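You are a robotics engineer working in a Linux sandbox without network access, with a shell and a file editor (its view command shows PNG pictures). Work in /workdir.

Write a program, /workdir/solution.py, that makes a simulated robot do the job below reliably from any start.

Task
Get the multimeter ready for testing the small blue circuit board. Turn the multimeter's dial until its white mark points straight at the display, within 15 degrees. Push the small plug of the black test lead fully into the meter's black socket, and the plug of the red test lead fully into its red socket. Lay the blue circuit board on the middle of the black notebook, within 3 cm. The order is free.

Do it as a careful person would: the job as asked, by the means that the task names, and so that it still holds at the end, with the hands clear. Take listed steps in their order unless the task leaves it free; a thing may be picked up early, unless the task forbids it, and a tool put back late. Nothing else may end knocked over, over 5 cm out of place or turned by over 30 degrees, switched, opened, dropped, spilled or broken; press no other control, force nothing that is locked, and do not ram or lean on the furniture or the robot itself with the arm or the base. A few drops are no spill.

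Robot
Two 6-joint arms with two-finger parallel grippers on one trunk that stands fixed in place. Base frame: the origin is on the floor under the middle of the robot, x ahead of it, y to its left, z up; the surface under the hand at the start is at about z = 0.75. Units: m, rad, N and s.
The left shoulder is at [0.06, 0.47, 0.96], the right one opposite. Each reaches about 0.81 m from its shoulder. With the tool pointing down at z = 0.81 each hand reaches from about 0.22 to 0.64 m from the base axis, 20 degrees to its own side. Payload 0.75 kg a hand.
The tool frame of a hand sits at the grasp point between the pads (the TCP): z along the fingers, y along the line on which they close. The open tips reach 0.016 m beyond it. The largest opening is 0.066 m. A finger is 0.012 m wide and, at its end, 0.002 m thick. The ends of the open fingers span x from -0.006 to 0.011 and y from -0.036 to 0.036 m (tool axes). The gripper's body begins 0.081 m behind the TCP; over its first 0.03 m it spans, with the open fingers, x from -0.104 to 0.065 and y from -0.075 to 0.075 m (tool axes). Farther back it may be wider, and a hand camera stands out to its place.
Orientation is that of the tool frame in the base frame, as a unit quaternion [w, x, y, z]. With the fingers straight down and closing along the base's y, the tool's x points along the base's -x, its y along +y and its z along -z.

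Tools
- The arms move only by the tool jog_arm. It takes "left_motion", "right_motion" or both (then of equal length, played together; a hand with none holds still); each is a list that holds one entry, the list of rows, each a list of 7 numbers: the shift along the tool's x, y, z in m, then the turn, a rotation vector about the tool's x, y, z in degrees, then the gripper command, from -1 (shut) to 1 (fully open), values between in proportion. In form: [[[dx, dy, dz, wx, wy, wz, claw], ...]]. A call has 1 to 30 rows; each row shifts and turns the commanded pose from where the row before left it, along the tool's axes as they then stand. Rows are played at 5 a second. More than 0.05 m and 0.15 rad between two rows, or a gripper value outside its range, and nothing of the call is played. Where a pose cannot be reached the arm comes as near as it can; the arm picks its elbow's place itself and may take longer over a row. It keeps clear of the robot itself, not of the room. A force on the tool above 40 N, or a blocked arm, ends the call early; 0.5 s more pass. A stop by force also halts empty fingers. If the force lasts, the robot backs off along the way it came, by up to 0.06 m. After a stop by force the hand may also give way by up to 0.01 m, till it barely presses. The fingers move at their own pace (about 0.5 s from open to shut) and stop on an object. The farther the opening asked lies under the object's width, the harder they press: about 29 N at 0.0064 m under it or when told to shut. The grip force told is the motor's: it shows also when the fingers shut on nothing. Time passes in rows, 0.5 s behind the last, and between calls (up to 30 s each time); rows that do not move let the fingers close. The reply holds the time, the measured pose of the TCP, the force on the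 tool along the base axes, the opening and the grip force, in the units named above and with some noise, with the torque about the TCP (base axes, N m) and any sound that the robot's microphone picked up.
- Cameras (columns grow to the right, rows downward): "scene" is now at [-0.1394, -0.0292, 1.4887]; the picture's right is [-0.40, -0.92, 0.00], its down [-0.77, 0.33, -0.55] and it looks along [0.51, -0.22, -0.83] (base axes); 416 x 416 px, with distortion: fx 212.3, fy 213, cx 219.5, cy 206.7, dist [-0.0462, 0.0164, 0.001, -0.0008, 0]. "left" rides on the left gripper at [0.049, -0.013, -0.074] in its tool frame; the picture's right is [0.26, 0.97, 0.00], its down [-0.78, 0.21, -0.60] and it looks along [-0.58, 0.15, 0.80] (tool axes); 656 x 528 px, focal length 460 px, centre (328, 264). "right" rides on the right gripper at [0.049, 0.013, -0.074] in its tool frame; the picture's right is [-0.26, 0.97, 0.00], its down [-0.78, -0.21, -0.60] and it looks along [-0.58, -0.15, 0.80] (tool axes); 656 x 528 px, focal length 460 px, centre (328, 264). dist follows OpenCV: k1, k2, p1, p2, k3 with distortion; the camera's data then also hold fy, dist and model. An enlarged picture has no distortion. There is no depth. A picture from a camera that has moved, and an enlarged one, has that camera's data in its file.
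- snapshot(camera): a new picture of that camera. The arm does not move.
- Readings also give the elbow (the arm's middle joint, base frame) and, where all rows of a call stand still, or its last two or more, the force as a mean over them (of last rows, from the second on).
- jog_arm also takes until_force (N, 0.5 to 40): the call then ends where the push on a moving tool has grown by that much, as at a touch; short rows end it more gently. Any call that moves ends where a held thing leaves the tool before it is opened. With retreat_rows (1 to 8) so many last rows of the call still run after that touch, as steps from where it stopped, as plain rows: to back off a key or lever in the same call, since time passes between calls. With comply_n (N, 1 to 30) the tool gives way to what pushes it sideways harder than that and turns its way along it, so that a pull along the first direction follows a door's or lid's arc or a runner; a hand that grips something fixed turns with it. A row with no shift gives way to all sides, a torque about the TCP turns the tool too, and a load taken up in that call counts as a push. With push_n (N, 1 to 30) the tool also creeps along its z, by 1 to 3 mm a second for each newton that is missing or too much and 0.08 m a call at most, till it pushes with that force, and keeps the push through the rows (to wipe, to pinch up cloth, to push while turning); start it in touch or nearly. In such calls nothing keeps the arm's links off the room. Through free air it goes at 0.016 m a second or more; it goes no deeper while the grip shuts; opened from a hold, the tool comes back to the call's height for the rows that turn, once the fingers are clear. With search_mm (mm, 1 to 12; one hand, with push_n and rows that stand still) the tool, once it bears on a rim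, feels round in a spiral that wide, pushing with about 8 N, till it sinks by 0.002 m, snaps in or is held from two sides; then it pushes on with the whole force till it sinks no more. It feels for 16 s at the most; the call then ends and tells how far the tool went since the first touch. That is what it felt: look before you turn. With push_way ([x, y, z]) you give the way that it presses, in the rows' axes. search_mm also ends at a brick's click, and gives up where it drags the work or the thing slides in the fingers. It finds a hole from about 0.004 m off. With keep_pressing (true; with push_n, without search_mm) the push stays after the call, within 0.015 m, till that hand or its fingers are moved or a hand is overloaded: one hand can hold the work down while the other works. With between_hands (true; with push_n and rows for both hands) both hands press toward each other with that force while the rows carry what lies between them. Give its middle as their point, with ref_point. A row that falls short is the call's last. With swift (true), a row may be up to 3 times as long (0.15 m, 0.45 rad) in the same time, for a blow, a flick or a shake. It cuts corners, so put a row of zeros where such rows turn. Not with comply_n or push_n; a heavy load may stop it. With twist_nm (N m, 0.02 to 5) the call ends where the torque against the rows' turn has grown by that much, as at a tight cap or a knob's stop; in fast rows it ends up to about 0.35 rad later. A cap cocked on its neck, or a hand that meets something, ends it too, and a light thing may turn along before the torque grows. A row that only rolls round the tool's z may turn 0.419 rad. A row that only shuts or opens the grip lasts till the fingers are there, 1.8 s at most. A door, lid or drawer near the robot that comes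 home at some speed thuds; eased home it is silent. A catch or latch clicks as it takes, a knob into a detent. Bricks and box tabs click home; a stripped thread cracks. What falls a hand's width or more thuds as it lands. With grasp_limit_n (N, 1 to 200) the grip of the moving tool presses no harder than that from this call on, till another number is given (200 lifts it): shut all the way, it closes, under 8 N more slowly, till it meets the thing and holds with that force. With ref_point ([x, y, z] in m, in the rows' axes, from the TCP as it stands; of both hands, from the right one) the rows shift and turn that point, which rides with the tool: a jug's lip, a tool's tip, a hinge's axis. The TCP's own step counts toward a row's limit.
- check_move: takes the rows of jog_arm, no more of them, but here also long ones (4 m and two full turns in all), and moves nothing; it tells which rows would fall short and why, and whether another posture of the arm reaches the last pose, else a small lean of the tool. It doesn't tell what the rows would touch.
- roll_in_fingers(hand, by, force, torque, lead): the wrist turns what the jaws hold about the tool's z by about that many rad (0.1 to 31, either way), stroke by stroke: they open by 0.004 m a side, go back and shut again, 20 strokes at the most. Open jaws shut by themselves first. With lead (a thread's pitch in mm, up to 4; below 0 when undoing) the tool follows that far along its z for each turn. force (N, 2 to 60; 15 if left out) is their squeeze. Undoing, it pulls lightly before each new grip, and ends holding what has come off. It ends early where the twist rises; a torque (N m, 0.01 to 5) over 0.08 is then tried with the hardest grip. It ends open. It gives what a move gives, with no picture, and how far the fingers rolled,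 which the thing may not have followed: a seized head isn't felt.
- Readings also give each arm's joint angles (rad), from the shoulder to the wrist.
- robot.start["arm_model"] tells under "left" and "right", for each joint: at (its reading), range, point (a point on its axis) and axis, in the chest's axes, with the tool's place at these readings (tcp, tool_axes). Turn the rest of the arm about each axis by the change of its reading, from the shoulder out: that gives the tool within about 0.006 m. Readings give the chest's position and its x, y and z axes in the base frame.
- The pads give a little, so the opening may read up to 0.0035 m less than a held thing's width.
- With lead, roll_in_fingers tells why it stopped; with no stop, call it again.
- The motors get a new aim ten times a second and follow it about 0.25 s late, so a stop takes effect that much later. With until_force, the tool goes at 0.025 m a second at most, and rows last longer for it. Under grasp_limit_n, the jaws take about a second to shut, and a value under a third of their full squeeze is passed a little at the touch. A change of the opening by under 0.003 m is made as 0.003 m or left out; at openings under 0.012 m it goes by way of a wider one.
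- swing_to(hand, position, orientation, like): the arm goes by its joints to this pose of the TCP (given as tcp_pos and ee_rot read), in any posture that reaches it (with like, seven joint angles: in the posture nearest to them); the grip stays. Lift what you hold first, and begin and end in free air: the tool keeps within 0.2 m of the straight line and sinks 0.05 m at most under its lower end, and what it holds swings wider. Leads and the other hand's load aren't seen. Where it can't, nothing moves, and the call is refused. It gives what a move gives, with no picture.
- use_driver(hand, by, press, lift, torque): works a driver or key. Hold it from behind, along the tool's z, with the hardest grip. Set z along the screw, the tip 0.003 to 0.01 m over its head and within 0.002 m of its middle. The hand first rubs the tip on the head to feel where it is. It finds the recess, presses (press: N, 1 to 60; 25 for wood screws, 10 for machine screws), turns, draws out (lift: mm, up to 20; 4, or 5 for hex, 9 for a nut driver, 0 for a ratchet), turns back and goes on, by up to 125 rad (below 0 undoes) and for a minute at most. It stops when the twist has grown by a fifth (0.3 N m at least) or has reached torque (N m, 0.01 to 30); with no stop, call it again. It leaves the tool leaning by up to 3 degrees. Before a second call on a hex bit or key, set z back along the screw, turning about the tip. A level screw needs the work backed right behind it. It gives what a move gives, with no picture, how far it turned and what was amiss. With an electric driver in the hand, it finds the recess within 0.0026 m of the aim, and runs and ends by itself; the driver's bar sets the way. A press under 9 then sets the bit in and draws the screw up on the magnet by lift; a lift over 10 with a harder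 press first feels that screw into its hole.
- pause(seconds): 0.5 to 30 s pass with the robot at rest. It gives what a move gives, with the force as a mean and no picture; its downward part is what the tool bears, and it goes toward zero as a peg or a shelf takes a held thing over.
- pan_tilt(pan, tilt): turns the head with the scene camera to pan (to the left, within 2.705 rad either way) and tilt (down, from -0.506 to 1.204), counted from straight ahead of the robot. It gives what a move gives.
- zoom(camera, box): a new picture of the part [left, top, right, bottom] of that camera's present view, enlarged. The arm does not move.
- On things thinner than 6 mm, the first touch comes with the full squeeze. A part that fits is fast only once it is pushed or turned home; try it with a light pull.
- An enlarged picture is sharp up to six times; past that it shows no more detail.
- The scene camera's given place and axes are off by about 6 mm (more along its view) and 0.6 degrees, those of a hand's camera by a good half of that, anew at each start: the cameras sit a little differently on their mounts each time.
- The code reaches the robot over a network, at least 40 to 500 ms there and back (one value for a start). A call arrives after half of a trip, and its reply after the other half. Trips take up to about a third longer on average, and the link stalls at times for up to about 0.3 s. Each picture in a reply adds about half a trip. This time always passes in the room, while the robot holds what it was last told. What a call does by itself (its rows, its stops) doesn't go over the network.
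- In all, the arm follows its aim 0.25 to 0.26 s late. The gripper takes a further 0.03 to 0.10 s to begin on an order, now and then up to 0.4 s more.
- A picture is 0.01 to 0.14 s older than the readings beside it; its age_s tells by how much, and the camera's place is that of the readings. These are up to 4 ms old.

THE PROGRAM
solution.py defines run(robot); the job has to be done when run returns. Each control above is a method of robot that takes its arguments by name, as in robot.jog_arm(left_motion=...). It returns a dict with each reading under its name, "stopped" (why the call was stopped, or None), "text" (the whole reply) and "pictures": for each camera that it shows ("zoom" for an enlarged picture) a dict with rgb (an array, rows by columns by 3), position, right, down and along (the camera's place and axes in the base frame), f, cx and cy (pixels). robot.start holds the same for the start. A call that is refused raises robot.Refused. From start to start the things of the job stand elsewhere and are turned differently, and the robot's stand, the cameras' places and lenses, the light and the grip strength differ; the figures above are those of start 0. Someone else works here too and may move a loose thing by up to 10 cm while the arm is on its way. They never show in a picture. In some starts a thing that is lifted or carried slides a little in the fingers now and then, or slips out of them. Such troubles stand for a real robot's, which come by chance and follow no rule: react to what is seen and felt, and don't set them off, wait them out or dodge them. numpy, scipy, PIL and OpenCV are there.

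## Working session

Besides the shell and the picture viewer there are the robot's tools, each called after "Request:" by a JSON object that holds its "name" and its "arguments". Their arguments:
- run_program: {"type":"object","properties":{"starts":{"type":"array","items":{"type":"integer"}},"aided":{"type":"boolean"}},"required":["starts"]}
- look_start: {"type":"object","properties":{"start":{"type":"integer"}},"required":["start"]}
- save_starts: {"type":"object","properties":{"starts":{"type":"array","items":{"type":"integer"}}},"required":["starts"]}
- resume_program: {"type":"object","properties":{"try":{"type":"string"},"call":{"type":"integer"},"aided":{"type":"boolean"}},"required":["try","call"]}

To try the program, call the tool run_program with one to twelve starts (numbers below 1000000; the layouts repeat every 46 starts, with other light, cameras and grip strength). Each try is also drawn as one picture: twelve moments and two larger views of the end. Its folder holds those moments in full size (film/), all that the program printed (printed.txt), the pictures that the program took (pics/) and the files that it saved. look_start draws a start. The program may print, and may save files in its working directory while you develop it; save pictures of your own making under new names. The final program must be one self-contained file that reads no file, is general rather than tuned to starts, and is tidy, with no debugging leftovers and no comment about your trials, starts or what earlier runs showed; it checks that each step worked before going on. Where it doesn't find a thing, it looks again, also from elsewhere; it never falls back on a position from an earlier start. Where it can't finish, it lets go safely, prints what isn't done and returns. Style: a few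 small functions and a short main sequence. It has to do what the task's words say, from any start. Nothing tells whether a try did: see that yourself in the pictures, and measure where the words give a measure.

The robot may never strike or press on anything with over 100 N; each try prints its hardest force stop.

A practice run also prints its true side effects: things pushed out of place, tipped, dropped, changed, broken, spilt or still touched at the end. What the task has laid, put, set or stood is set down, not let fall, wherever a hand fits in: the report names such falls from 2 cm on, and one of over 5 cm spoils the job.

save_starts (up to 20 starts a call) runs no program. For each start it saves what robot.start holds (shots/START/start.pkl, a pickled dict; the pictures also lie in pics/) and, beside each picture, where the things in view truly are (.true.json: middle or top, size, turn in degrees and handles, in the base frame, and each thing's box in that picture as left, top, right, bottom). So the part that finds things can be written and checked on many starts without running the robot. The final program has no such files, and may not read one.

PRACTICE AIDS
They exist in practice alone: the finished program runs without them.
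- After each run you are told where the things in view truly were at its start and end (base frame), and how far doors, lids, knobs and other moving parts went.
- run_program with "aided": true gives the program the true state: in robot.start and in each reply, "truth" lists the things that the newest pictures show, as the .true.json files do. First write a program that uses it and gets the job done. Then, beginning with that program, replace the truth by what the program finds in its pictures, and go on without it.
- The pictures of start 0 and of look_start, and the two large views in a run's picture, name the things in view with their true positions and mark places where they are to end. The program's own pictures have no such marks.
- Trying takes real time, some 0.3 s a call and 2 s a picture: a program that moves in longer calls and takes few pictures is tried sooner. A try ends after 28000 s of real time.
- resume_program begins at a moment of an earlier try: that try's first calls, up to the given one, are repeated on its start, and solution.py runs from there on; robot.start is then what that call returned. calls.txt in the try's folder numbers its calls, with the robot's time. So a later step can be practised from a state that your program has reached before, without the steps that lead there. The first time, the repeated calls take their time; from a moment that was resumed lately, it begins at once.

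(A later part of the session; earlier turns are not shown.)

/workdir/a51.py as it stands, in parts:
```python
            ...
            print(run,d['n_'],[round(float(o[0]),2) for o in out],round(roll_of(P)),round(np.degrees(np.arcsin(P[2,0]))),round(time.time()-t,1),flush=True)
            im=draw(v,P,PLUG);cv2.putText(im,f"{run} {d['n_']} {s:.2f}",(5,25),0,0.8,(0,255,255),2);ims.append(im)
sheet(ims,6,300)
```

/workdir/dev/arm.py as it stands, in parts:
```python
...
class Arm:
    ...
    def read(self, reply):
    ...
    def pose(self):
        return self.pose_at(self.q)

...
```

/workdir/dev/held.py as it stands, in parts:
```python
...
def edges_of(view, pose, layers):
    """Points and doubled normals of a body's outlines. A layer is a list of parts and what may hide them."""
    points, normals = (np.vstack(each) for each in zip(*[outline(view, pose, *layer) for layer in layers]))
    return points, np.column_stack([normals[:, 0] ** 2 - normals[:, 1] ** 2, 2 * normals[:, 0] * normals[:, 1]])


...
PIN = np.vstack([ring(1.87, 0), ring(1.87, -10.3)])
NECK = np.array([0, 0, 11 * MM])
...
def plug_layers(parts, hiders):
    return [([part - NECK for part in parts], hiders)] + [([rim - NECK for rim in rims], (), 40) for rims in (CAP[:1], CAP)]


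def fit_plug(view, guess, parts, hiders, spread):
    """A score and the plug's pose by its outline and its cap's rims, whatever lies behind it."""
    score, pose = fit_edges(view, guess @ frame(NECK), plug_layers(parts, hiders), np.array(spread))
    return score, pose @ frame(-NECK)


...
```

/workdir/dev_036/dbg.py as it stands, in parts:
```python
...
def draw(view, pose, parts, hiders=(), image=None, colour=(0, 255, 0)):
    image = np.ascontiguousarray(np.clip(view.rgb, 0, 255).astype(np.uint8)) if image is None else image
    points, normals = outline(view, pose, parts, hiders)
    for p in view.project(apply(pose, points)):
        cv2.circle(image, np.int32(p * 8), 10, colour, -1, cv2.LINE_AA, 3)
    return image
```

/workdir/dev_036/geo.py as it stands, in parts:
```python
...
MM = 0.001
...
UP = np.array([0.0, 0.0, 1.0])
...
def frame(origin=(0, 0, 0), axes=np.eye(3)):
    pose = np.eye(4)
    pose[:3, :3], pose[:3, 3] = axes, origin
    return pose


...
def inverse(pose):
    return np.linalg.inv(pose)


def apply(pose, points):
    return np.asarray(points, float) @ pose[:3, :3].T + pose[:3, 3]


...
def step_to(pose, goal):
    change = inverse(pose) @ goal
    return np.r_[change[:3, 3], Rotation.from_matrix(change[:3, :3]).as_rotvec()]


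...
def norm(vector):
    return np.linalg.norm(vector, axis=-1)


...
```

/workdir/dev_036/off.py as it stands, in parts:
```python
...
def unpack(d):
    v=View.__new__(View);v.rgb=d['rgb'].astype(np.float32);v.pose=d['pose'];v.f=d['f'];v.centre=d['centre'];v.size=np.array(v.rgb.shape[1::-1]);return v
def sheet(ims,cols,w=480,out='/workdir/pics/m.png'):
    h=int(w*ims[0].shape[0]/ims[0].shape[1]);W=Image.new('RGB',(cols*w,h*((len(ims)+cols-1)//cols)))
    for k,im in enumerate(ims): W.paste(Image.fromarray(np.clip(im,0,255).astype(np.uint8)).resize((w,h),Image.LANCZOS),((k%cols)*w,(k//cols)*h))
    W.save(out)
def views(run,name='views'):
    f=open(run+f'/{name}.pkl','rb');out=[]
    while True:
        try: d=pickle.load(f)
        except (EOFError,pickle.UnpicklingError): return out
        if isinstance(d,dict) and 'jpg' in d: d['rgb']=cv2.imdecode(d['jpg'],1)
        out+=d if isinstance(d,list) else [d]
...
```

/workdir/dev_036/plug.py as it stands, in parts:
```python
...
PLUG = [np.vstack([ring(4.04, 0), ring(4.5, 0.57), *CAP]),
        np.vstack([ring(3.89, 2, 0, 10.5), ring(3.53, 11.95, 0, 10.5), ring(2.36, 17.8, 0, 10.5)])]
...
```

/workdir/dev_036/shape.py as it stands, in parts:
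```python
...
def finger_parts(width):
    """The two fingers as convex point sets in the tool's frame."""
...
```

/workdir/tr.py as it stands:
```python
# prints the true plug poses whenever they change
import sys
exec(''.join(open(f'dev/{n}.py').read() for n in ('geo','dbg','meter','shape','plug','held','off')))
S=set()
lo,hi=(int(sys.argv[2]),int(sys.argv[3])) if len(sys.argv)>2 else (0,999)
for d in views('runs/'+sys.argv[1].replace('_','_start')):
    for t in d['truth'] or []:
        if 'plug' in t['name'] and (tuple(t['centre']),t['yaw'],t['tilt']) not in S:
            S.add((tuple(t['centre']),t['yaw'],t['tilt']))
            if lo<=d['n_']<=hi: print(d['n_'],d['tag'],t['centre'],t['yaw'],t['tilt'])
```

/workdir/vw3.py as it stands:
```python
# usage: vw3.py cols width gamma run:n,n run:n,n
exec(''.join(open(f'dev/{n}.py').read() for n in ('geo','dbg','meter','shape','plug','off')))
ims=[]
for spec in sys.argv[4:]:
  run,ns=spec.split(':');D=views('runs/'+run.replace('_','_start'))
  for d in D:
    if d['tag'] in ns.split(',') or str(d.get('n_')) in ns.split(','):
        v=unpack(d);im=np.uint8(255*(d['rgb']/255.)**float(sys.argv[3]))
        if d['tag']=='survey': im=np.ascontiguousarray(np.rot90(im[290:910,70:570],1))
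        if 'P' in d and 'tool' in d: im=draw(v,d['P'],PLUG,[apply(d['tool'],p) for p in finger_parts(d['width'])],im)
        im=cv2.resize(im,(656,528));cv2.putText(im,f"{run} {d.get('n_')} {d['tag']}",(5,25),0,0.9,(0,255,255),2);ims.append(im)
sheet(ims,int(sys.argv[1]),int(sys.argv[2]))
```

```bash
cd /workdir; grep -n -v "^   \|^keep\|^  travel\|^  over\|^sight\|^offsets\|^mount" runs/041_start17/log.txt | cut -c1-170 | head -60; python3 tr.py 041_17 | head -30
```

```text
4:meter 0.55 [371.  -54.8 776. ] yaw -10.0 z [0. 0. 1.] [(array([0.4 , 0.26]), array([0.89, 0.58]))]
26:mark 181 0.86
35:dial shut None [376.3 -49.7 796.2] yaw -12.8 z [-0.002  0.015 -1.   ] [3.2 3.5 0.1] [0.29, -0.24, -0.03] 0.0058 33.3 []
36:HEARD ['heard: click, click']
37:dial turned None [373.8 -52.8 795.9] yaw -103.4 z [-0.004  0.006 -1.   ] [ 7.3 10.9  6.5] [-0.49, 0.25, 0.1] 0.0058 32.9 ['heard: click, click']
42:mark 91 0.62
45:board 0.61 [ 382.5 -184.5  750. ] yaw 60.0 z [0. 0. 1.]
46:notebook 0.9 [ 592. -123.  750.] yaw 176.0 z [0. 0. 1.]
48:see board 0.78 [ 383.9 -176.8  750. ] yaw -128.0 z [0. 0. 1.]
50:PLAN leads 0 1.0 False
51:PLAN board right 0.044 0.062 [ 383.  -177.9  767.5] yaw -128.0 z [ 0.159  0.204 -0.966] [ 588.  -118.9  780.7] yaw -146.4 z [ 0.441  0.293 -0.848]
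53:see board 0.76 [ 384.6 -176.1  750. ] yaw -128.0 z [0. 0. 1.]
58:board shut None [ 382.9 -176.   765.8] yaw -127.9 z [ 0.161  0.206 -0.965] [-0.9 -0.5  7.7] [0.03, 0.23, -0.03] 0.0307 32.6 []
60:board over None [ 583.7 -116.7  809.2] yaw -146.1 z [ 0.435  0.297 -0.85 ] [-15.9  -8.8   4. ] [-0.21, 0.39, -0.02] 0.0307 33.0 []
62:board laid None [ 589.8 -117.2  781.5] yaw -146.5 z [ 0.446  0.299 -0.844] [-17.7 -10.5   6.4] [0.23, -0.2, -0.09] 0.0307 33.0 []
67:board 0.83 [ 606.  -121.5  750. ] yaw 40.0 z [0. 0. 1.]
68:notebook 0.86 [ 592. -123.  750.] yaw 176.0 z [0. 0. 1.]
70:guess 0.64 [341.7 159.  750. ] yaw -100.0 z [0. 0. 1.]
90:see plug red 0.49 [343.4 177.1 750.6] yaw 90.7 z [ 0.069 -0.266  0.961] 4
91:see plug red 0.54 [353.  173.3 753.2] yaw 98.0 z [-0.606  0.038  0.795] -36
92:see plug red 0.62 [335.6 156.6 753.1] yaw 83.9 z [ 0.927 -0.079  0.367] 68
94:guess 0.56 [341.  221.5 750. ] yaw 100.0 z [0. 0. 1.]
96:see plug red 0.55 [349.  204.5 751.4] yaw -86.4 z [-0.474  0.053  0.879] 28
97:see plug red 0.66 [349.7 227.3 750.7] yaw 84.3 z [-0.473  0.182  0.862] -29
98:see plug red 0.73 [336.9 229.1 752. ] yaw 88.3 z [ 0.871 -0.014  0.491] 61
100:guess 0.54 [517.8 133.2 750. ] yaw 80.0 z [0. 0. 1.]
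102:guess 0.78 [204.1 -28.2 750. ] yaw -140.0 z [0. 0. 1.]
105:see plug red 1.34 [203.6 -31.1 752.5] yaw -143.0 z [-0.017  0.01   1.   ] 1
109:guess 0.63 [ 226.  -121.7  750. ] yaw -20.0 z [0. 0. 1.]
111:see plug black 1.24 [ 242.6 -120.4  752.9] yaw 164.4 z [-0.129 -0.003  0.992] -2
112:see plug black 0.64 [ 234.4 -117.9  751.2] yaw -96.1 z [ 0.726 -0.262  0.636] -49
113:see plug black 0.68 [227.  -99.8 752.4] yaw 80.7 z [-0.878  0.141  0.458] -63
116:see plug red 1.34 [203.5 -29.6 752.1] yaw -142.5 z [-0.021  0.006  1.   ] 1
118:PLAN red 0.51 right flip 0 tilt 22 swing 60
120:see plug red 1.26 [208.2 -27.3 751.3] yaw -143.0 z [-0.014 -0.009  1.   ] 0
124:see plug red 1.45 [207.7 -27.6 750.3] yaw -142.3 z [ 0.    -0.006  1.   ] 0
128:plug shut None [211.3 -27.5 773.1] yaw 41.6 z [-0.403 -0.109 -0.909] [1.1 1.3 5.6] [-0.14, -0.08, 0.06] 0.0079 32.9 []
129:see held 1.58 [ 0.1  1.4 -0.2  4.4 -0.1 -1.6] 0.0077
132:see held 1.37 [ 0.  -0.1 -0.1  3.9  0.3 -1. ] 0.0077
139:see held 1.33 [-0.2 -0.1  0.1  3.7  0.2 -1.3] 0.0077
141:glimpse 30 25 [-0.  -0.3 -0.3 -0.  -0.1 -0. ]
145:see held 1.49 [ 0.4 -0.2 -0.2  3.1 -0.3 -1.2] 0.0077
147:glimpse 30 23 [ 0.2  0.3 -0.1  0.   0.1  0. ]
153:HEARD ['heard: snap']
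154:  press 6 [ 1.5 -3.1  0.1] [-2.8 -0.7 11. ] True
157:PUSH right 0.087 6 True
158:see held 1.29 [ 0.4 -0.9  0.3 -0.7 -1.5 -1. ] 0.0077
160:glimpse 16 12 [ 2.2 -3.7  0.2  0.  -0.   0.2]
166:SEATED red 1.9 [ 0.3 -0.   1.5 -0.6  1.6  0.4]
169:see plug black 0.89 [ 226.8 -110.9  747. ] yaw 161.2 z [ 0.035 -0.173  0.984] -9
170:see plug black 1.31 [ 228.  -111.8  752.8] yaw 103.2 z [-0.487 -0.078  0.87 ] -29
172:PLAN black 1.82 right flip 180 tilt -10 swing 0
174:see plug black 1.1 [ 230.1 -110.9  754.2] yaw 90.8 z [-0.462 -0.086  0.882] -28
181:see plug black 1.26 [ 231.3 -112.2  753.6] yaw 87.6 z [-0.465 -0.087  0.881] -27
184:plug shut None [ 229.9 -120.4  775. ] yaw 86.4 z [-0.061  0.295 -0.953] [-3.3 -5.5  6.5] [0.23, -0.16, -0.13] 0.0082 33.2 []
185:STOP right [1.6 4.2 0.5] 0.245 stopped in row 7 (right hand): the held thing left the tool; the commanded pose is now the measured one
186:TROUBLE the right arm was stopped: stopped in row 7 (right hand): the held thing left the tool; the commanded pose is now the measured one
190:meter 0.51 [371.8 -62.  776. ] yaw -10.0 z [0. 0. 1.] [(array([0.39, 0.26]), array([0.89, 0.58]))]
192:see plug black 1.51 [ 231.8 -116.7  752.7] yaw 155.5 z [-0.251 -0.05   0.967] -9
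194:PLAN black 2.31 right flip 0 tilt 32 swing -90
2 sight [0.237, -0.117, 0.759] -14.0 7
4 sight [0.2, -0.03, 0.757] 39.0 0
27 held [0.2, -0.031, 0.78] 38.0 5
28 held [0.369, -0.079, 0.806] -41.0 5
29 sight [0.221, -0.109, 0.757] -30.0 29
29 sight [0.37, -0.078, 0.806] -41.0 5
30 held [0.376, -0.083, 0.793] -43.0 4
32 held [0.377, -0.082, 0.79] -43.0 4
34 touch [0.378, -0.085, 0.784] -42.0 0
37 sight [0.379, -0.086, 0.784] -42.0 0
40 plug [0.221, -0.109, 0.757] -29.0 29
44 plug [0.225, -0.113, 0.757] -23.0 14
47 held [0.223, -0.115, 0.784] -22.0 15
48 held [0.369, -0.103, 0.82] -6.0 7
49 sight [0.37, -0.103, 0.821] -6.0 7
51 plug [0.229, -0.115, 0.757] -19.0 11
54 held [0.23, -0.113, 0.785] -19.0 13
55 held [0.374, -0.107, 0.822] -10.0 6
56 sight [0.374, -0.107, 0.823] -10.0 5
57 held [0.374, -0.105, 0.788] -13.0 19
60 plug [0.227, -0.12, 0.756] -30.0 63
63 lying [0.228, -0.122, 0.756] -31.0 69
64 lying [0.228, -0.123, 0.756] -28.0 93
66 plug [0.229, -0.12, 0.754] -27.0 90
```

```bash
cd /workdir; sed -n 194,260p runs/041_start17/log.txt | cut -c1-190; python3 vw3.py 4 1600 0.7 041_17:39,40,42,44,45,47,48,50
```

```text
PLAN black 2.31 right flip 0 tilt 32 swing -90
  travel right 0.81 [ 243.  -121.5  808.1] yaw -25.4 z [-0.319  0.118 -0.94 ]
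see plug black 1.69 [ 233.4 -117.8  751.9] yaw 155.3 z [-0.244 -0.049  0.969] -8
keep 45 plug
   glide [2.6 5.  6.4] [ 2.6  7.1 25.3  1.3 -6.8 -6.2]
   nudge [-2.6 -5.  -6.4] [1.5 1.6 4.2] [ 2.8 11.7 21.8 -0.1 -0.4 -8.8]
   nudge [-1.5 -1.6 -4.2] [0.2 0.6 2.8] [ 2.1  8.5 21.8  1.1 -3.5 -1.7]
see plug black 1.87 [ 233.3 -117.9  751.4] yaw 155.2 z [-0.241 -0.054  0.969] -9
keep 46 plug
   glide [1.6 1.5 1.6] [ 5.8  9.6 23.6 -1.  -8.2 -1.8]
   nudge [-1.6 -1.5 -1.6] [ 0.2 -0.2 -1.3] [ 4.   7.9 22.4  3.3 -2.4 -3.2]
plug shut None [ 233.9 -118.2  774.7] yaw -25.7 z [-0.333  0.128 -0.934] [1.5 0.8 6.8] [-0.04, 0.04, 0.08] 0.0079 33.0 []
see held 1.12 [-0.4 -0.8 -0.4 -4.4  4.2  0.3] 0.0077
keep 47 held
  travel right 0.81 [ 384.4 -113.8  826.9] yaw -10.0 z [-0.582  0.103 -0.806]
see held 1.38 [-2.5  1.3  8.1 -2.7 17.9 -7.9] 0.0077
keep 48 held
sight 34 [378.6 -58.2 775.8] yaw -13.3 z [-0.001  0.006  1.   ]
keep 49 sight
   glide [ 2.1  3.7 -2.5] [ -3.7 -16.4  54.3  -6.2 -14.  -16.8]
TROUBLE a place is out of the right arm's reach
  travel right 0.84 [ 234.4 -119.2  789.5] yaw -25.6 z [-0.33   0.124 -0.936]
   glide [1.5 1.9 1.9] [  3.    4.5  26.    0.6  -6.9 -12.5]
   glide [1.7 1.5 2.2] [ -2.8 -25.2  10.6   1.8   5.5 -19.5]
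  travel right 0.81 [ 250. -320. 1000.] yaw -135.0 z [ 0.  0. -1.]
keep 50 survey
meter 0.51 [371.8 -62.  776. ] yaw -10.0 z [0. 0. 1.] [(array([0.39, 0.26]), array([0.89, 0.58]))]
  travel right 0.81 [ 220.  -168.6  896.2] yaw -115.9 z [-0.038 -0.078 -0.996]
see plug black 1.15 [ 234.1 -120.9  753.2] yaw 159.0 z [-0.199 -0.017  0.98 ] -5
see plug black 1.18 [ 234.2 -120.8  753.1] yaw 159.2 z [-0.201 -0.02   0.979] -5
see plug black 0.92 [ 230.7 -123.4  753.9] yaw 158.1 z [0.325 0.843 0.428] 65
keep 51 plug
PLAN black 2.31 right flip 0 tilt 32 swing -90
  travel right 0.81 [ 247.2 -125.6  808.2] yaw -21.4 z [-0.348  0.116 -0.93 ]
see plug black 1.68 [ 236.9 -120.4  751.6] yaw 159.3 z [-0.195 -0.028  0.98 ] -5
keep 52 plug
   glide [3.  4.6 3.4] [  1.1  10.   33.7 -10.9  -1.6 -18.1]
   nudge [-3.  -4.6 -3.4] [0.1 0.  0.7] [  0.9  12.7  31.7 -10.9   0.5 -22.6]
see plug black 1.73 [ 236.9 -120.3  750.8] yaw 159.4 z [-0.195 -0.03   0.98 ] -6
keep 53 plug
   glide [3.  3.8 2.7] [  2.6  12.2  36.5 -10.9  -5.9 -25.6]
   nudge [-3.  -3.8 -2.7] [-0.6  0.3 -0.7] [  0.6  10.5  36.5 -10.8  -4.  -21.5]
plug shut None [ 237.8 -119.9  774.7] yaw -20.6 z [-0.367  0.119 -0.923] [0.1 0.9 4.3] [-0.05, -0.01, 0.04] 0.0077 33.4 []
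see held 1.4 [-0.1 -0.7  0.1 -4.2  2.7 -0.7] 0.0077
keep 54 held
  travel right 0.81 [ 383.5 -113.6  827.4] yaw -10.0 z [-0.567  0.1   -0.817]
see held 1.46 [ 0.3  0.6  9.6 -1.9 18.1  0.4] 0.0077
keep 55 held
sight 36 [378.7 -58.1 775.5] yaw -13.4 z [-0.002  0.006  1.   ]
keep 56 sight
   glide [4.8 2.4 1.2] [  2.   -3.1  43.7 -28.9  -2.2 -28.9]
   glide [2.8 1.2 0.6] [  5.9  -1.9  49.4 -32.8  -9.3 -33.3]
   nudge [-2.8 -1.2 -0.6] [ 1.6  0.7 -0.1] [  5.1  -3.4  47.5 -35.2  -2.4 -29.4]
   nudge [-1.6 -0.7  0.1] [ 0.6 -0.7  0.6] [  4.5  -4.4  49.4 -32.7  -5.5 -29.8]
see held 0.45 [ 1.1  0.4 -2.2  0.5  1.1  0.3] 0.0077
keep 57 held
glimpse 10 26 [ 0.2 -0.3 -1.2 -0.2  0.   0.1]
keep 58 sight
  over [0.4 3.1 8.9 0.1 0.7 0.7]
TROUBLE there is no room for a plug
  travel right 0.84 [ 238.1 -121.   789.4] yaw -20.5 z [-0.365  0.113 -0.924]
   glide [1.1 3.3 4.3] [ -1.4  11.8  33.7 -25.7  -9.2 -20.8]
   glide [4.9 5.8 4.7] [ -1.4 -21.9  24.3 -27.    2.1 -22. ]
  travel right 0.81 [ 250. -320. 1000.] yaw -135.0 z [ 0.  0. -1.]
keep 59 survey
meter 0.51 [371.8 -62.  776. ] yaw -10.0 z [0. 0. 1.] [(array([0.39, 0.26]), array([0.89, 0.58]))]
  travel right 0.81 [ 221.9 -172.6  896.6] yaw -116.5 z [-0.039 -0.078 -0.996]
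```

View /workdir/pics/m.png

```text
read_image /workdir/pics/m.png failed: ret.returncode=1, ret.stderr=b'convert: the picture is 6400x2574 pixels; each side may be at most 4096\n'
```

```bash
cd /workdir; python3 vw3.py 4 480 0.7 041_17:39,40,44,45,47,48,54,55
```

```text
(no output)
```

View /workdir/pics/m.png

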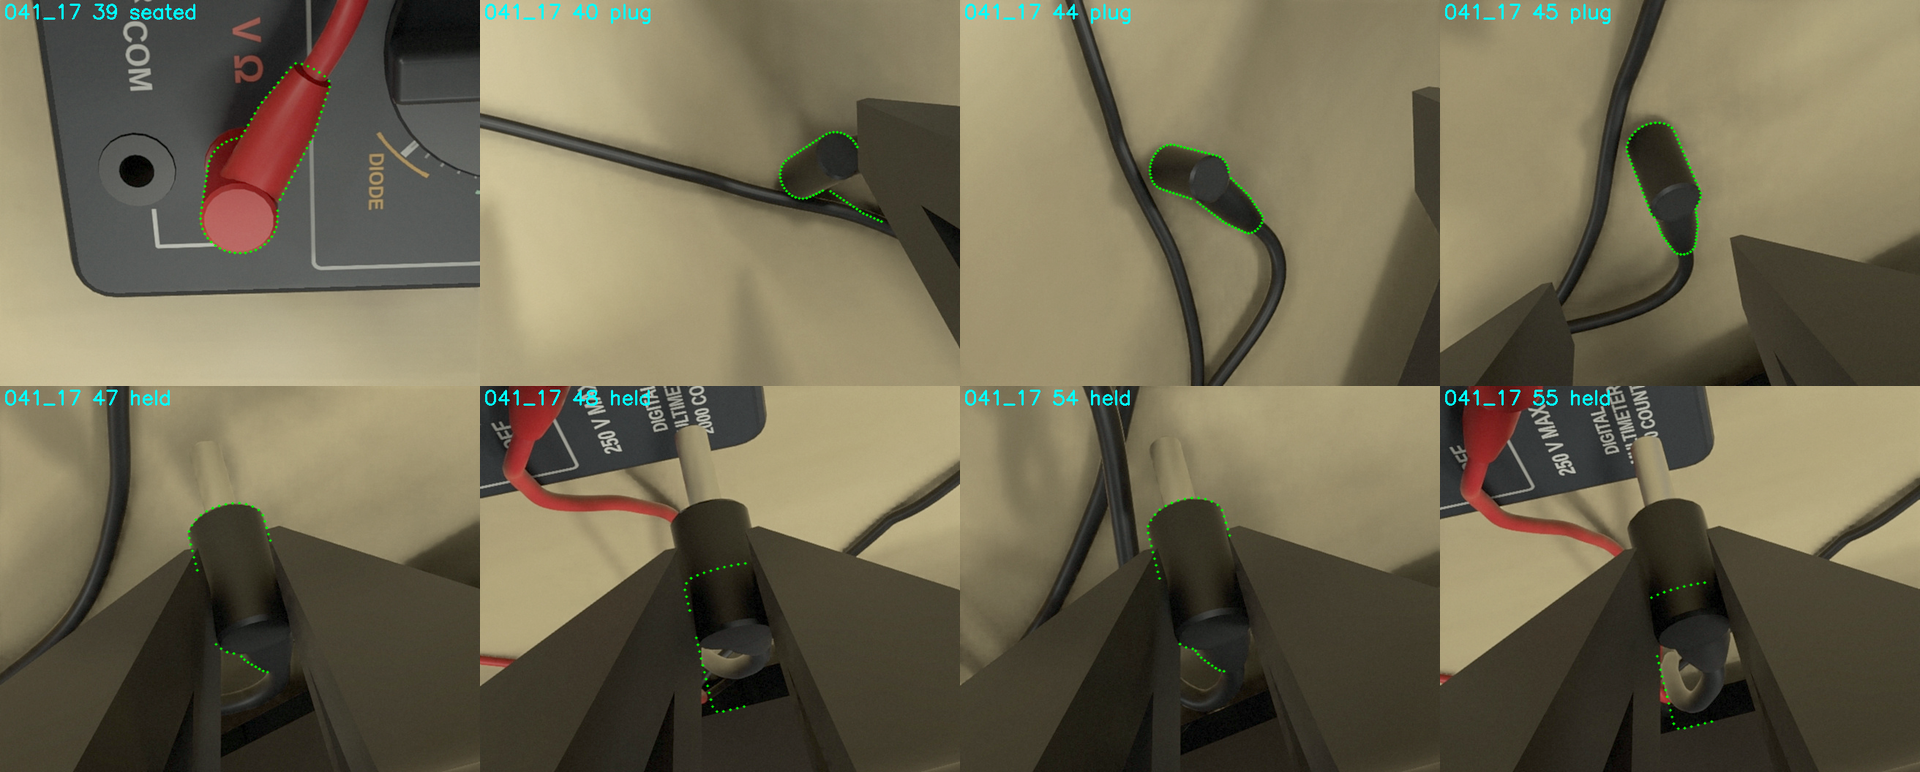

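```bash
cd /workdir; cat dev/off.py; cat > a60.py <<'EOF'
exec(''.join(open(f'dev/{n}.py').read() for n in ('geo','dbg','meter','shape','plug','held','off')))
import glob
for run in sorted(glob.glob('runs/035_start*')+glob.glob('runs/036_start*')+glob.glob('runs/041_start*')):
    for d in views(run):
        if d['tag']=='held' and 'guess' in d:
            st=step_to(d['guess'],d['P'])
            if norm(st[:3])>3e-3 or abs(st[4])>0.15:
                print(run[5:],d['n_'],np.round(st*[1e3,1e3,1e3,57,57,57],1))
EOF
python3 a60.py
```

```text
import pickle,glob,json,sys,time
from PIL import Image
np.set_printoptions(suppress=True,linewidth=200,precision=4)
def load(path):
    j=json.load(open(path+'.json'));j['rgb']=np.array(Image.open(path+'.png').convert('RGB'));j['position']=np.array(j['position']);return View(j)
def unpack(d):
    v=View.__new__(View);v.rgb=d['rgb'].astype(np.float32);v.pose=d['pose'];v.f=d['f'];v.centre=d['centre'];v.size=np.array(v.rgb.shape[1::-1]);return v
def sheet(ims,cols,w=480,out='/workdir/pics/m.png'):
    h=int(w*ims[0].shape[0]/ims[0].shape[1]);W=Image.new('RGB',(cols*w,h*((len(ims)+cols-1)//cols)))
    for k,im in enumerate(ims): W.paste(Image.fromarray(np.clip(im,0,255).astype(np.uint8)).resize((w,h),Image.LANCZOS),((k%cols)*w,(k//cols)*h))
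    W.save(out)
def views(run,name='views'):
    f=open(run+f'/{name}.pkl','rb');out=[]
    while True:
        try: d=pickle.load(f)
        except (EOFError,pickle.UnpicklingError): return out
        if isinstance(d,dict) and 'jpg' in d: d['rgb']=cv2.imdecode(d['jpg'],1)
        out+=d if isinstance(d,list) else [d]
class Fake:
    def __init__(s,n=1): s.start=pickle.load(open(f'/workdir/shots/{n}/start.pkl','rb'))
035_start10 36 [-3.2 -0.7  0.  -1.8  6.4 -0. ]
035_start13 37 [-1.7  0.1  2.2 -0.1  9.1 -3.1]
035_start13 66 [ 3.8 -0.9  2.6 -2.5 -2.2  0.7]
035_start17 27 [-1.1  0.3  6.1 -0.5 -1.  -9. ]
035_start8 19 [-2.2 -1.  -0.3 -2.2 14.2  1.9]
035_start8 45 [-2.1 -0.5  4.3 -1.4  2.6  2.4]
036_start15 35 [-2.6 -1.3  3.  -0.1  3.3  2.8]
036_start17 61 [-4.5 -0.4  1.7 -1.2 27.1  9.9]
036_start17 109 [-0.3 -0.8 -0.6 -4.8 15.8  8.7]
036_start17 112 [-0.   1.2  3.8 -2.2  9.4  4.9]
036_start17 114 [ 2.4 -0.4 -4.7 -0.4  2.3  3.7]
036_start7 26 [-0.5 -0.4  4.6  0.3 -0.1  0.4]
036_start9 48 [ 2.9  0.5  2.1 -1.  -2.  -1. ]
041_start17 48 [-2.5  1.3  8.1 -2.7 17.9 -7.9]
041_start17 55 [ 0.3  0.6  9.6 -1.9 18.1  0.4]
041_start21 36 [ 2.9 -0.8  2.5 -2.1 -3.9  1.5]
```

```bash
cd /workdir; cat > a61.py <<'EOF'
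exec(''.join(open(f'dev/{n}.py').read() for n in ('geo','dbg','meter','shape','plug','held','off')))
C={'035_start13':[37,66],'035_start17':[27],'035_start8':[19,45],'036_start15':[35],'036_start17':[61,112,114],'036_start7':[26],'036_start9':[48],'041_start17':[47,48,54,55],'041_start21':[36]}
ims=[]
for run,ns in C.items():
    for d in views('runs/'+run):
        if d['tag']=='held' and d['n_'] in ns:
            v=unpack(d);F=[apply(d['tool'],p) for p in finger_parts(d['width'])]
            cam=apply(inverse(d['tool']),v.pose[:3,3]);near=[F[int(cam[1]>0)]]
            print(run,d['n_']);fits=[]
            for slid in (0,1.5,-1.5,4,-4,8):
                s,p=fit_plug(v,d['guess']@frame(slid*MM*UP),PLUG+[PIN],near,[0.0015, 0.0007, 0.002, 0.02, 0.1, 0.1])
                n=len(edges_of(v,p@frame(NECK),plug_layers(PLUG+[PIN],near))[0])
                st=step_to(d['guess'],p)
                print('   ',slid,round(s,2),n,np.round(st*[1e3,1e3,1e3,57,57,57],1));fits.append((s-35*norm(st[:3]),p))
            p=max(fits,key=lambda f:f[0])[1]
            im=draw(v,p,PLUG+[PIN],near,np.uint8(255*(d['rgb']/255.)**0.7));cv2.putText(im,f"{run} {d['n_']}",(5,25),0,0.9,(0,255,255),2);ims.append(im)
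sheet(ims,4,480)
EOF
time python3 a61.py
```

```text
035_start13 37
    0 1.58 140 [-1.7  0.1  2.2 -0.1  9.1 -3. ]
    1.5 1.58 140 [-1.7  0.1  2.2 -0.1  9.1 -3. ]
    -1.5 1.58 140 [-1.7  0.1  2.2 -0.1  9.1 -3. ]
    4 1.58 140 [-1.7  0.1  2.2 -0.1  9.1 -3. ]
    -4 1.58 140 [-1.8  0.1  2.2 -0.1  9.1 -3. ]
    8 1.59 140 [-1.7  0.1  2.2 -0.1  9.1 -3. ]
035_start13 66
    0 1.01 142 [ 0.6 -0.2  0.5 -1.2 -0.1  1.4]
    1.5 1.01 142 [ 0.6 -0.2  0.5 -1.2 -0.1  1.4]
    -1.5 1.01 142 [ 0.6 -0.2  0.5 -1.3 -0.1  1.4]
    4 1.01 142 [ 0.6 -0.2  0.5 -1.2 -0.1  1.4]
    -4 1.0 142 [ 0.6 -0.2  0.5 -1.3 -0.1  1.4]
    8 1.02 142 [ 0.6 -0.2  0.6 -1.2 -0.1  1.4]
035_start17 27
    0 1.68 153 [-1.1  0.3  6.1 -0.5 -1.  -9. ]
    1.5 1.69 153 [-1.1  0.3  6.1 -0.5 -1.  -9. ]
    -1.5 1.68 153 [-1.1  0.3  6.1 -0.5 -1.  -9. ]
    4 1.69 153 [-1.1  0.3  6.1 -0.5 -1.  -9. ]
    -4 1.68 153 [-1.1  0.3  6.1 -0.5 -1.  -9. ]
    8 1.69 153 [-1.1  0.3  6.1 -0.5 -1.  -9. ]
035_start8 19
    0 1.82 145 [-2.2 -1.  -0.3 -2.2 14.2  1.8]
    1.5 0.73 152 [-0.1 -0.6  3.2 -0.2 -4.  -4.4]
    -1.5 1.82 145 [-2.2 -1.  -0.3 -2.2 14.2  1.9]
    4 1.6 197 [  3.4  -1.6   7.2  -2.  -22.8 -14.2]
    -4 1.82 145 [-2.2 -1.  -0.3 -2.2 14.2  1.9]
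    8 1.61 197 [  3.4  -1.6   7.2  -1.8 -22.9 -15.2]
035_start8 45
    0 0.85 145 [-2.2 -0.5  4.2 -1.3  2.8  2.5]
    1.5 0.85 145 [-2.2 -0.5  4.2 -1.3  2.8  2.5]
    -1.5 0.85 145 [-2.1 -0.5  4.2 -1.3  2.8  2.5]
    4 0.85 145 [-2.2 -0.5  4.2 -1.3  2.8  2.4]
    -4 0.83 146 [-1.5 -0.3  3.3 -0.9  2.   2.1]
    8 0.86 145 [-2.2 -0.5  4.3 -1.2  2.9  2.4]
036_start15 35
    0 0.89 126 [ 2.1  0.5 -2.2  2.  -2.6  0.7]
    1.5 0.9 125 [ 2.1  0.5 -2.2  2.  -2.6  0.7]
    -1.5 0.89 125 [ 2.1  0.5 -2.3  2.  -2.6  0.8]
    4 0.9 126 [ 2.1  0.5 -2.1  2.  -2.6  0.7]
    -4 0.89 125 [ 2.2  0.5 -2.3  2.  -2.6  0.8]
    8 0.88 125 [ 1.9  0.5 -1.8  2.1 -2.6 -0.5]
036_start17 61
    0 1.84 205 [-4.5 -0.4  1.7 -2.3 27.1  6.1]
    1.5 1.83 205 [-4.5 -0.4  1.7 -1.4 27.2  9.8]
    -1.5 1.83 205 [-4.5 -0.4  1.7 -2.5 27.   4.9]
    4 1.85 205 [-4.5 -0.4  1.7 -2.2 27.2  7.5]
    -4 1.84 205 [-4.5 -0.4  1.7 -2.3 27.1  5.4]
    8 1.85 205 [-4.6 -0.4  1.7 -2.6 27.   4.3]
036_start17 112
    0 1.25 166 [  0.3   0.8   0.   -1.4  -0.3 -12.7]
    1.5 1.44 199 [ 0.3  1.1  3.8 -2.1  9.4  6.3]
    -1.5 1.25 166 [  0.3   0.8   0.   -1.4  -0.3 -12.7]
    4 1.45 199 [ 0.2  1.2  3.8 -2.1  9.4  6.8]
    -4 1.25 166 [  0.3   0.8   0.   -1.4  -0.3 -12.7]
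    8 1.45 199 [ 0.3  1.2  3.8 -2.1  9.5  7.3]
036_start17 114
    0 1.35 205 [ 2.4 -0.4 -4.7 -0.3  2.3  3.9]
    1.5 1.35 205 [ 2.4 -0.4 -4.7 -0.3  2.3  3.8]
    -1.5 1.35 205 [ 2.4 -0.4 -4.7 -0.3  2.3  3.8]
    4 1.59 165 [-0.7 -0.1 -3.9 -0.4 -5.7  2.1]
    -4 1.35 205 [ 2.4 -0.4 -4.7 -0.3  2.3  3.7]
    8 0.18 180 [ 0.7 -0.4 10.1  0.9 -2.9  2.5]
036_start7 26
    0 1.98 136 [-0.5 -0.4  4.6  0.3 -0.1  0.5]
    1.5 1.98 136 [-0.5 -0.4  4.6  0.3 -0.1  0.5]
    -1.5 1.98 136 [-0.5 -0.4  4.6  0.3 -0.1  0.4]
    4 1.97 136 [-0.5 -0.4  4.6  0.3 -0.1  0.5]
    -4 1.98 136 [-0.5 -0.4  4.6  0.3 -0.1  0.4]
    8 1.97 136 [-0.5 -0.4  4.6  0.3 -0.1  0.5]
036_start9 48
    0 1.34 141 [ 0.7  0.   0.5 -1.6 -0.4 -1.6]
    1.5 1.34 141 [ 0.7  0.   0.5 -1.6 -0.5 -1.6]
    -1.5 1.34 141 [ 0.7  0.   0.5 -1.6 -0.5 -1.6]
    4 1.34 141 [ 0.7  0.   0.5 -1.6 -0.4 -1.6]
    -4 1.34 141 [ 0.7  0.   0.5 -1.6 -0.5 -1.6]
    8 1.34 141 [ 0.7  0.   0.5 -1.7 -0.4 -1.6]
041_start17 47
    0 1.11 163 [-0.3 -0.8 -0.4 -4.4  4.2  0.3]
    1.5 0.76 163 [ 0.8 -0.2 -0.9 -2.   7.6 -3.4]
    -1.5 1.11 163 [-0.3 -0.8 -0.4 -4.4  4.2  0.3]
    4 0.76 163 [ 0.8 -0.2 -0.9 -2.   7.5 -3.2]
    -4 0.72 164 [ 1.1 -0.3 -1.2 -2.   8.1 -4.3]
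    8 0.58 154 [-1.4  0.2  9.8  0.4  3.  16. ]
041_start17 48
    0 1.22 168 [-1.4  0.7 -0.2 -2.1  7.1 -7.6]
    1.5 1.22 168 [-1.4  0.7 -0.2 -2.1  7.1 -7.6]
    -1.5 1.22 168 [-1.4  0.7 -0.2 -2.1  7.1 -7.6]
    4 1.22 168 [-1.4  0.7 -0.2 -2.1  7.1 -7.6]
    -4 1.22 168 [-1.4  0.7 -0.2 -2.1  7.1 -7.6]
    8 1.38 197 [-2.5  1.3  8.1 -1.9 18.  -2.7]
041_start17 54
    0 1.38 164 [-0.1 -0.7  0.1 -4.2  2.7 -0.6]
    1.5 1.39 164 [-0.1 -0.7  0.1 -4.2  2.7 -0.6]
    -1.5 1.38 164 [-0.1 -0.7  0.1 -4.2  2.7 -0.6]
    4 1.39 164 [-0.1 -0.7  0.1 -4.2  2.7 -0.6]
    -4 1.38 164 [-0.1 -0.7  0.1 -4.2  2.7 -0.6]
    8 0.47 160 [  2.5   0.3   6.3   1.1  -9.9 -14.8]
041_start17 55
    0 1.29 163 [-0.2  0.1  0.1 -4.4 -0.3 -1. ]
    1.5 1.29 163 [-0.2  0.1  0.1 -4.4 -0.4 -1. ]
    -1.5 1.29 163 [-0.2  0.1  0.1 -4.4 -0.4 -1. ]
    4 1.29 163 [-0.2  0.1  0.1 -4.4 -0.4 -1. ]
    -4 1.29 163 [-0.2  0.1  0.1 -4.4 -0.3 -1. ]
    8 1.45 199 [ 0.3  0.6  9.7 -2.  18.1  0.7]
041_start21 36
    0 0.97 139 [ 1.7 -0.8  1.4 -2.6 -2.8  1. ]
    1.5 0.97 139 [ 1.7 -0.8  1.4 -2.6 -2.7  1. ]
    -1.5 0.97 139 [ 1.7 -0.8  1.4 -2.6 -2.8  1. ]
    4 0.97 139 [ 1.7 -0.8  1.5 -2.6 -2.7  1. ]
    -4 0.97 139 [ 1.7 -0.8  1.4 -2.6 -2.7  1. ]
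    8 0.96 138 [ 1.9 -0.8  1.7 -2.5 -2.7  1.2]
real	0m49.783s
user	0m49.306s
sys	0m1.635s
```

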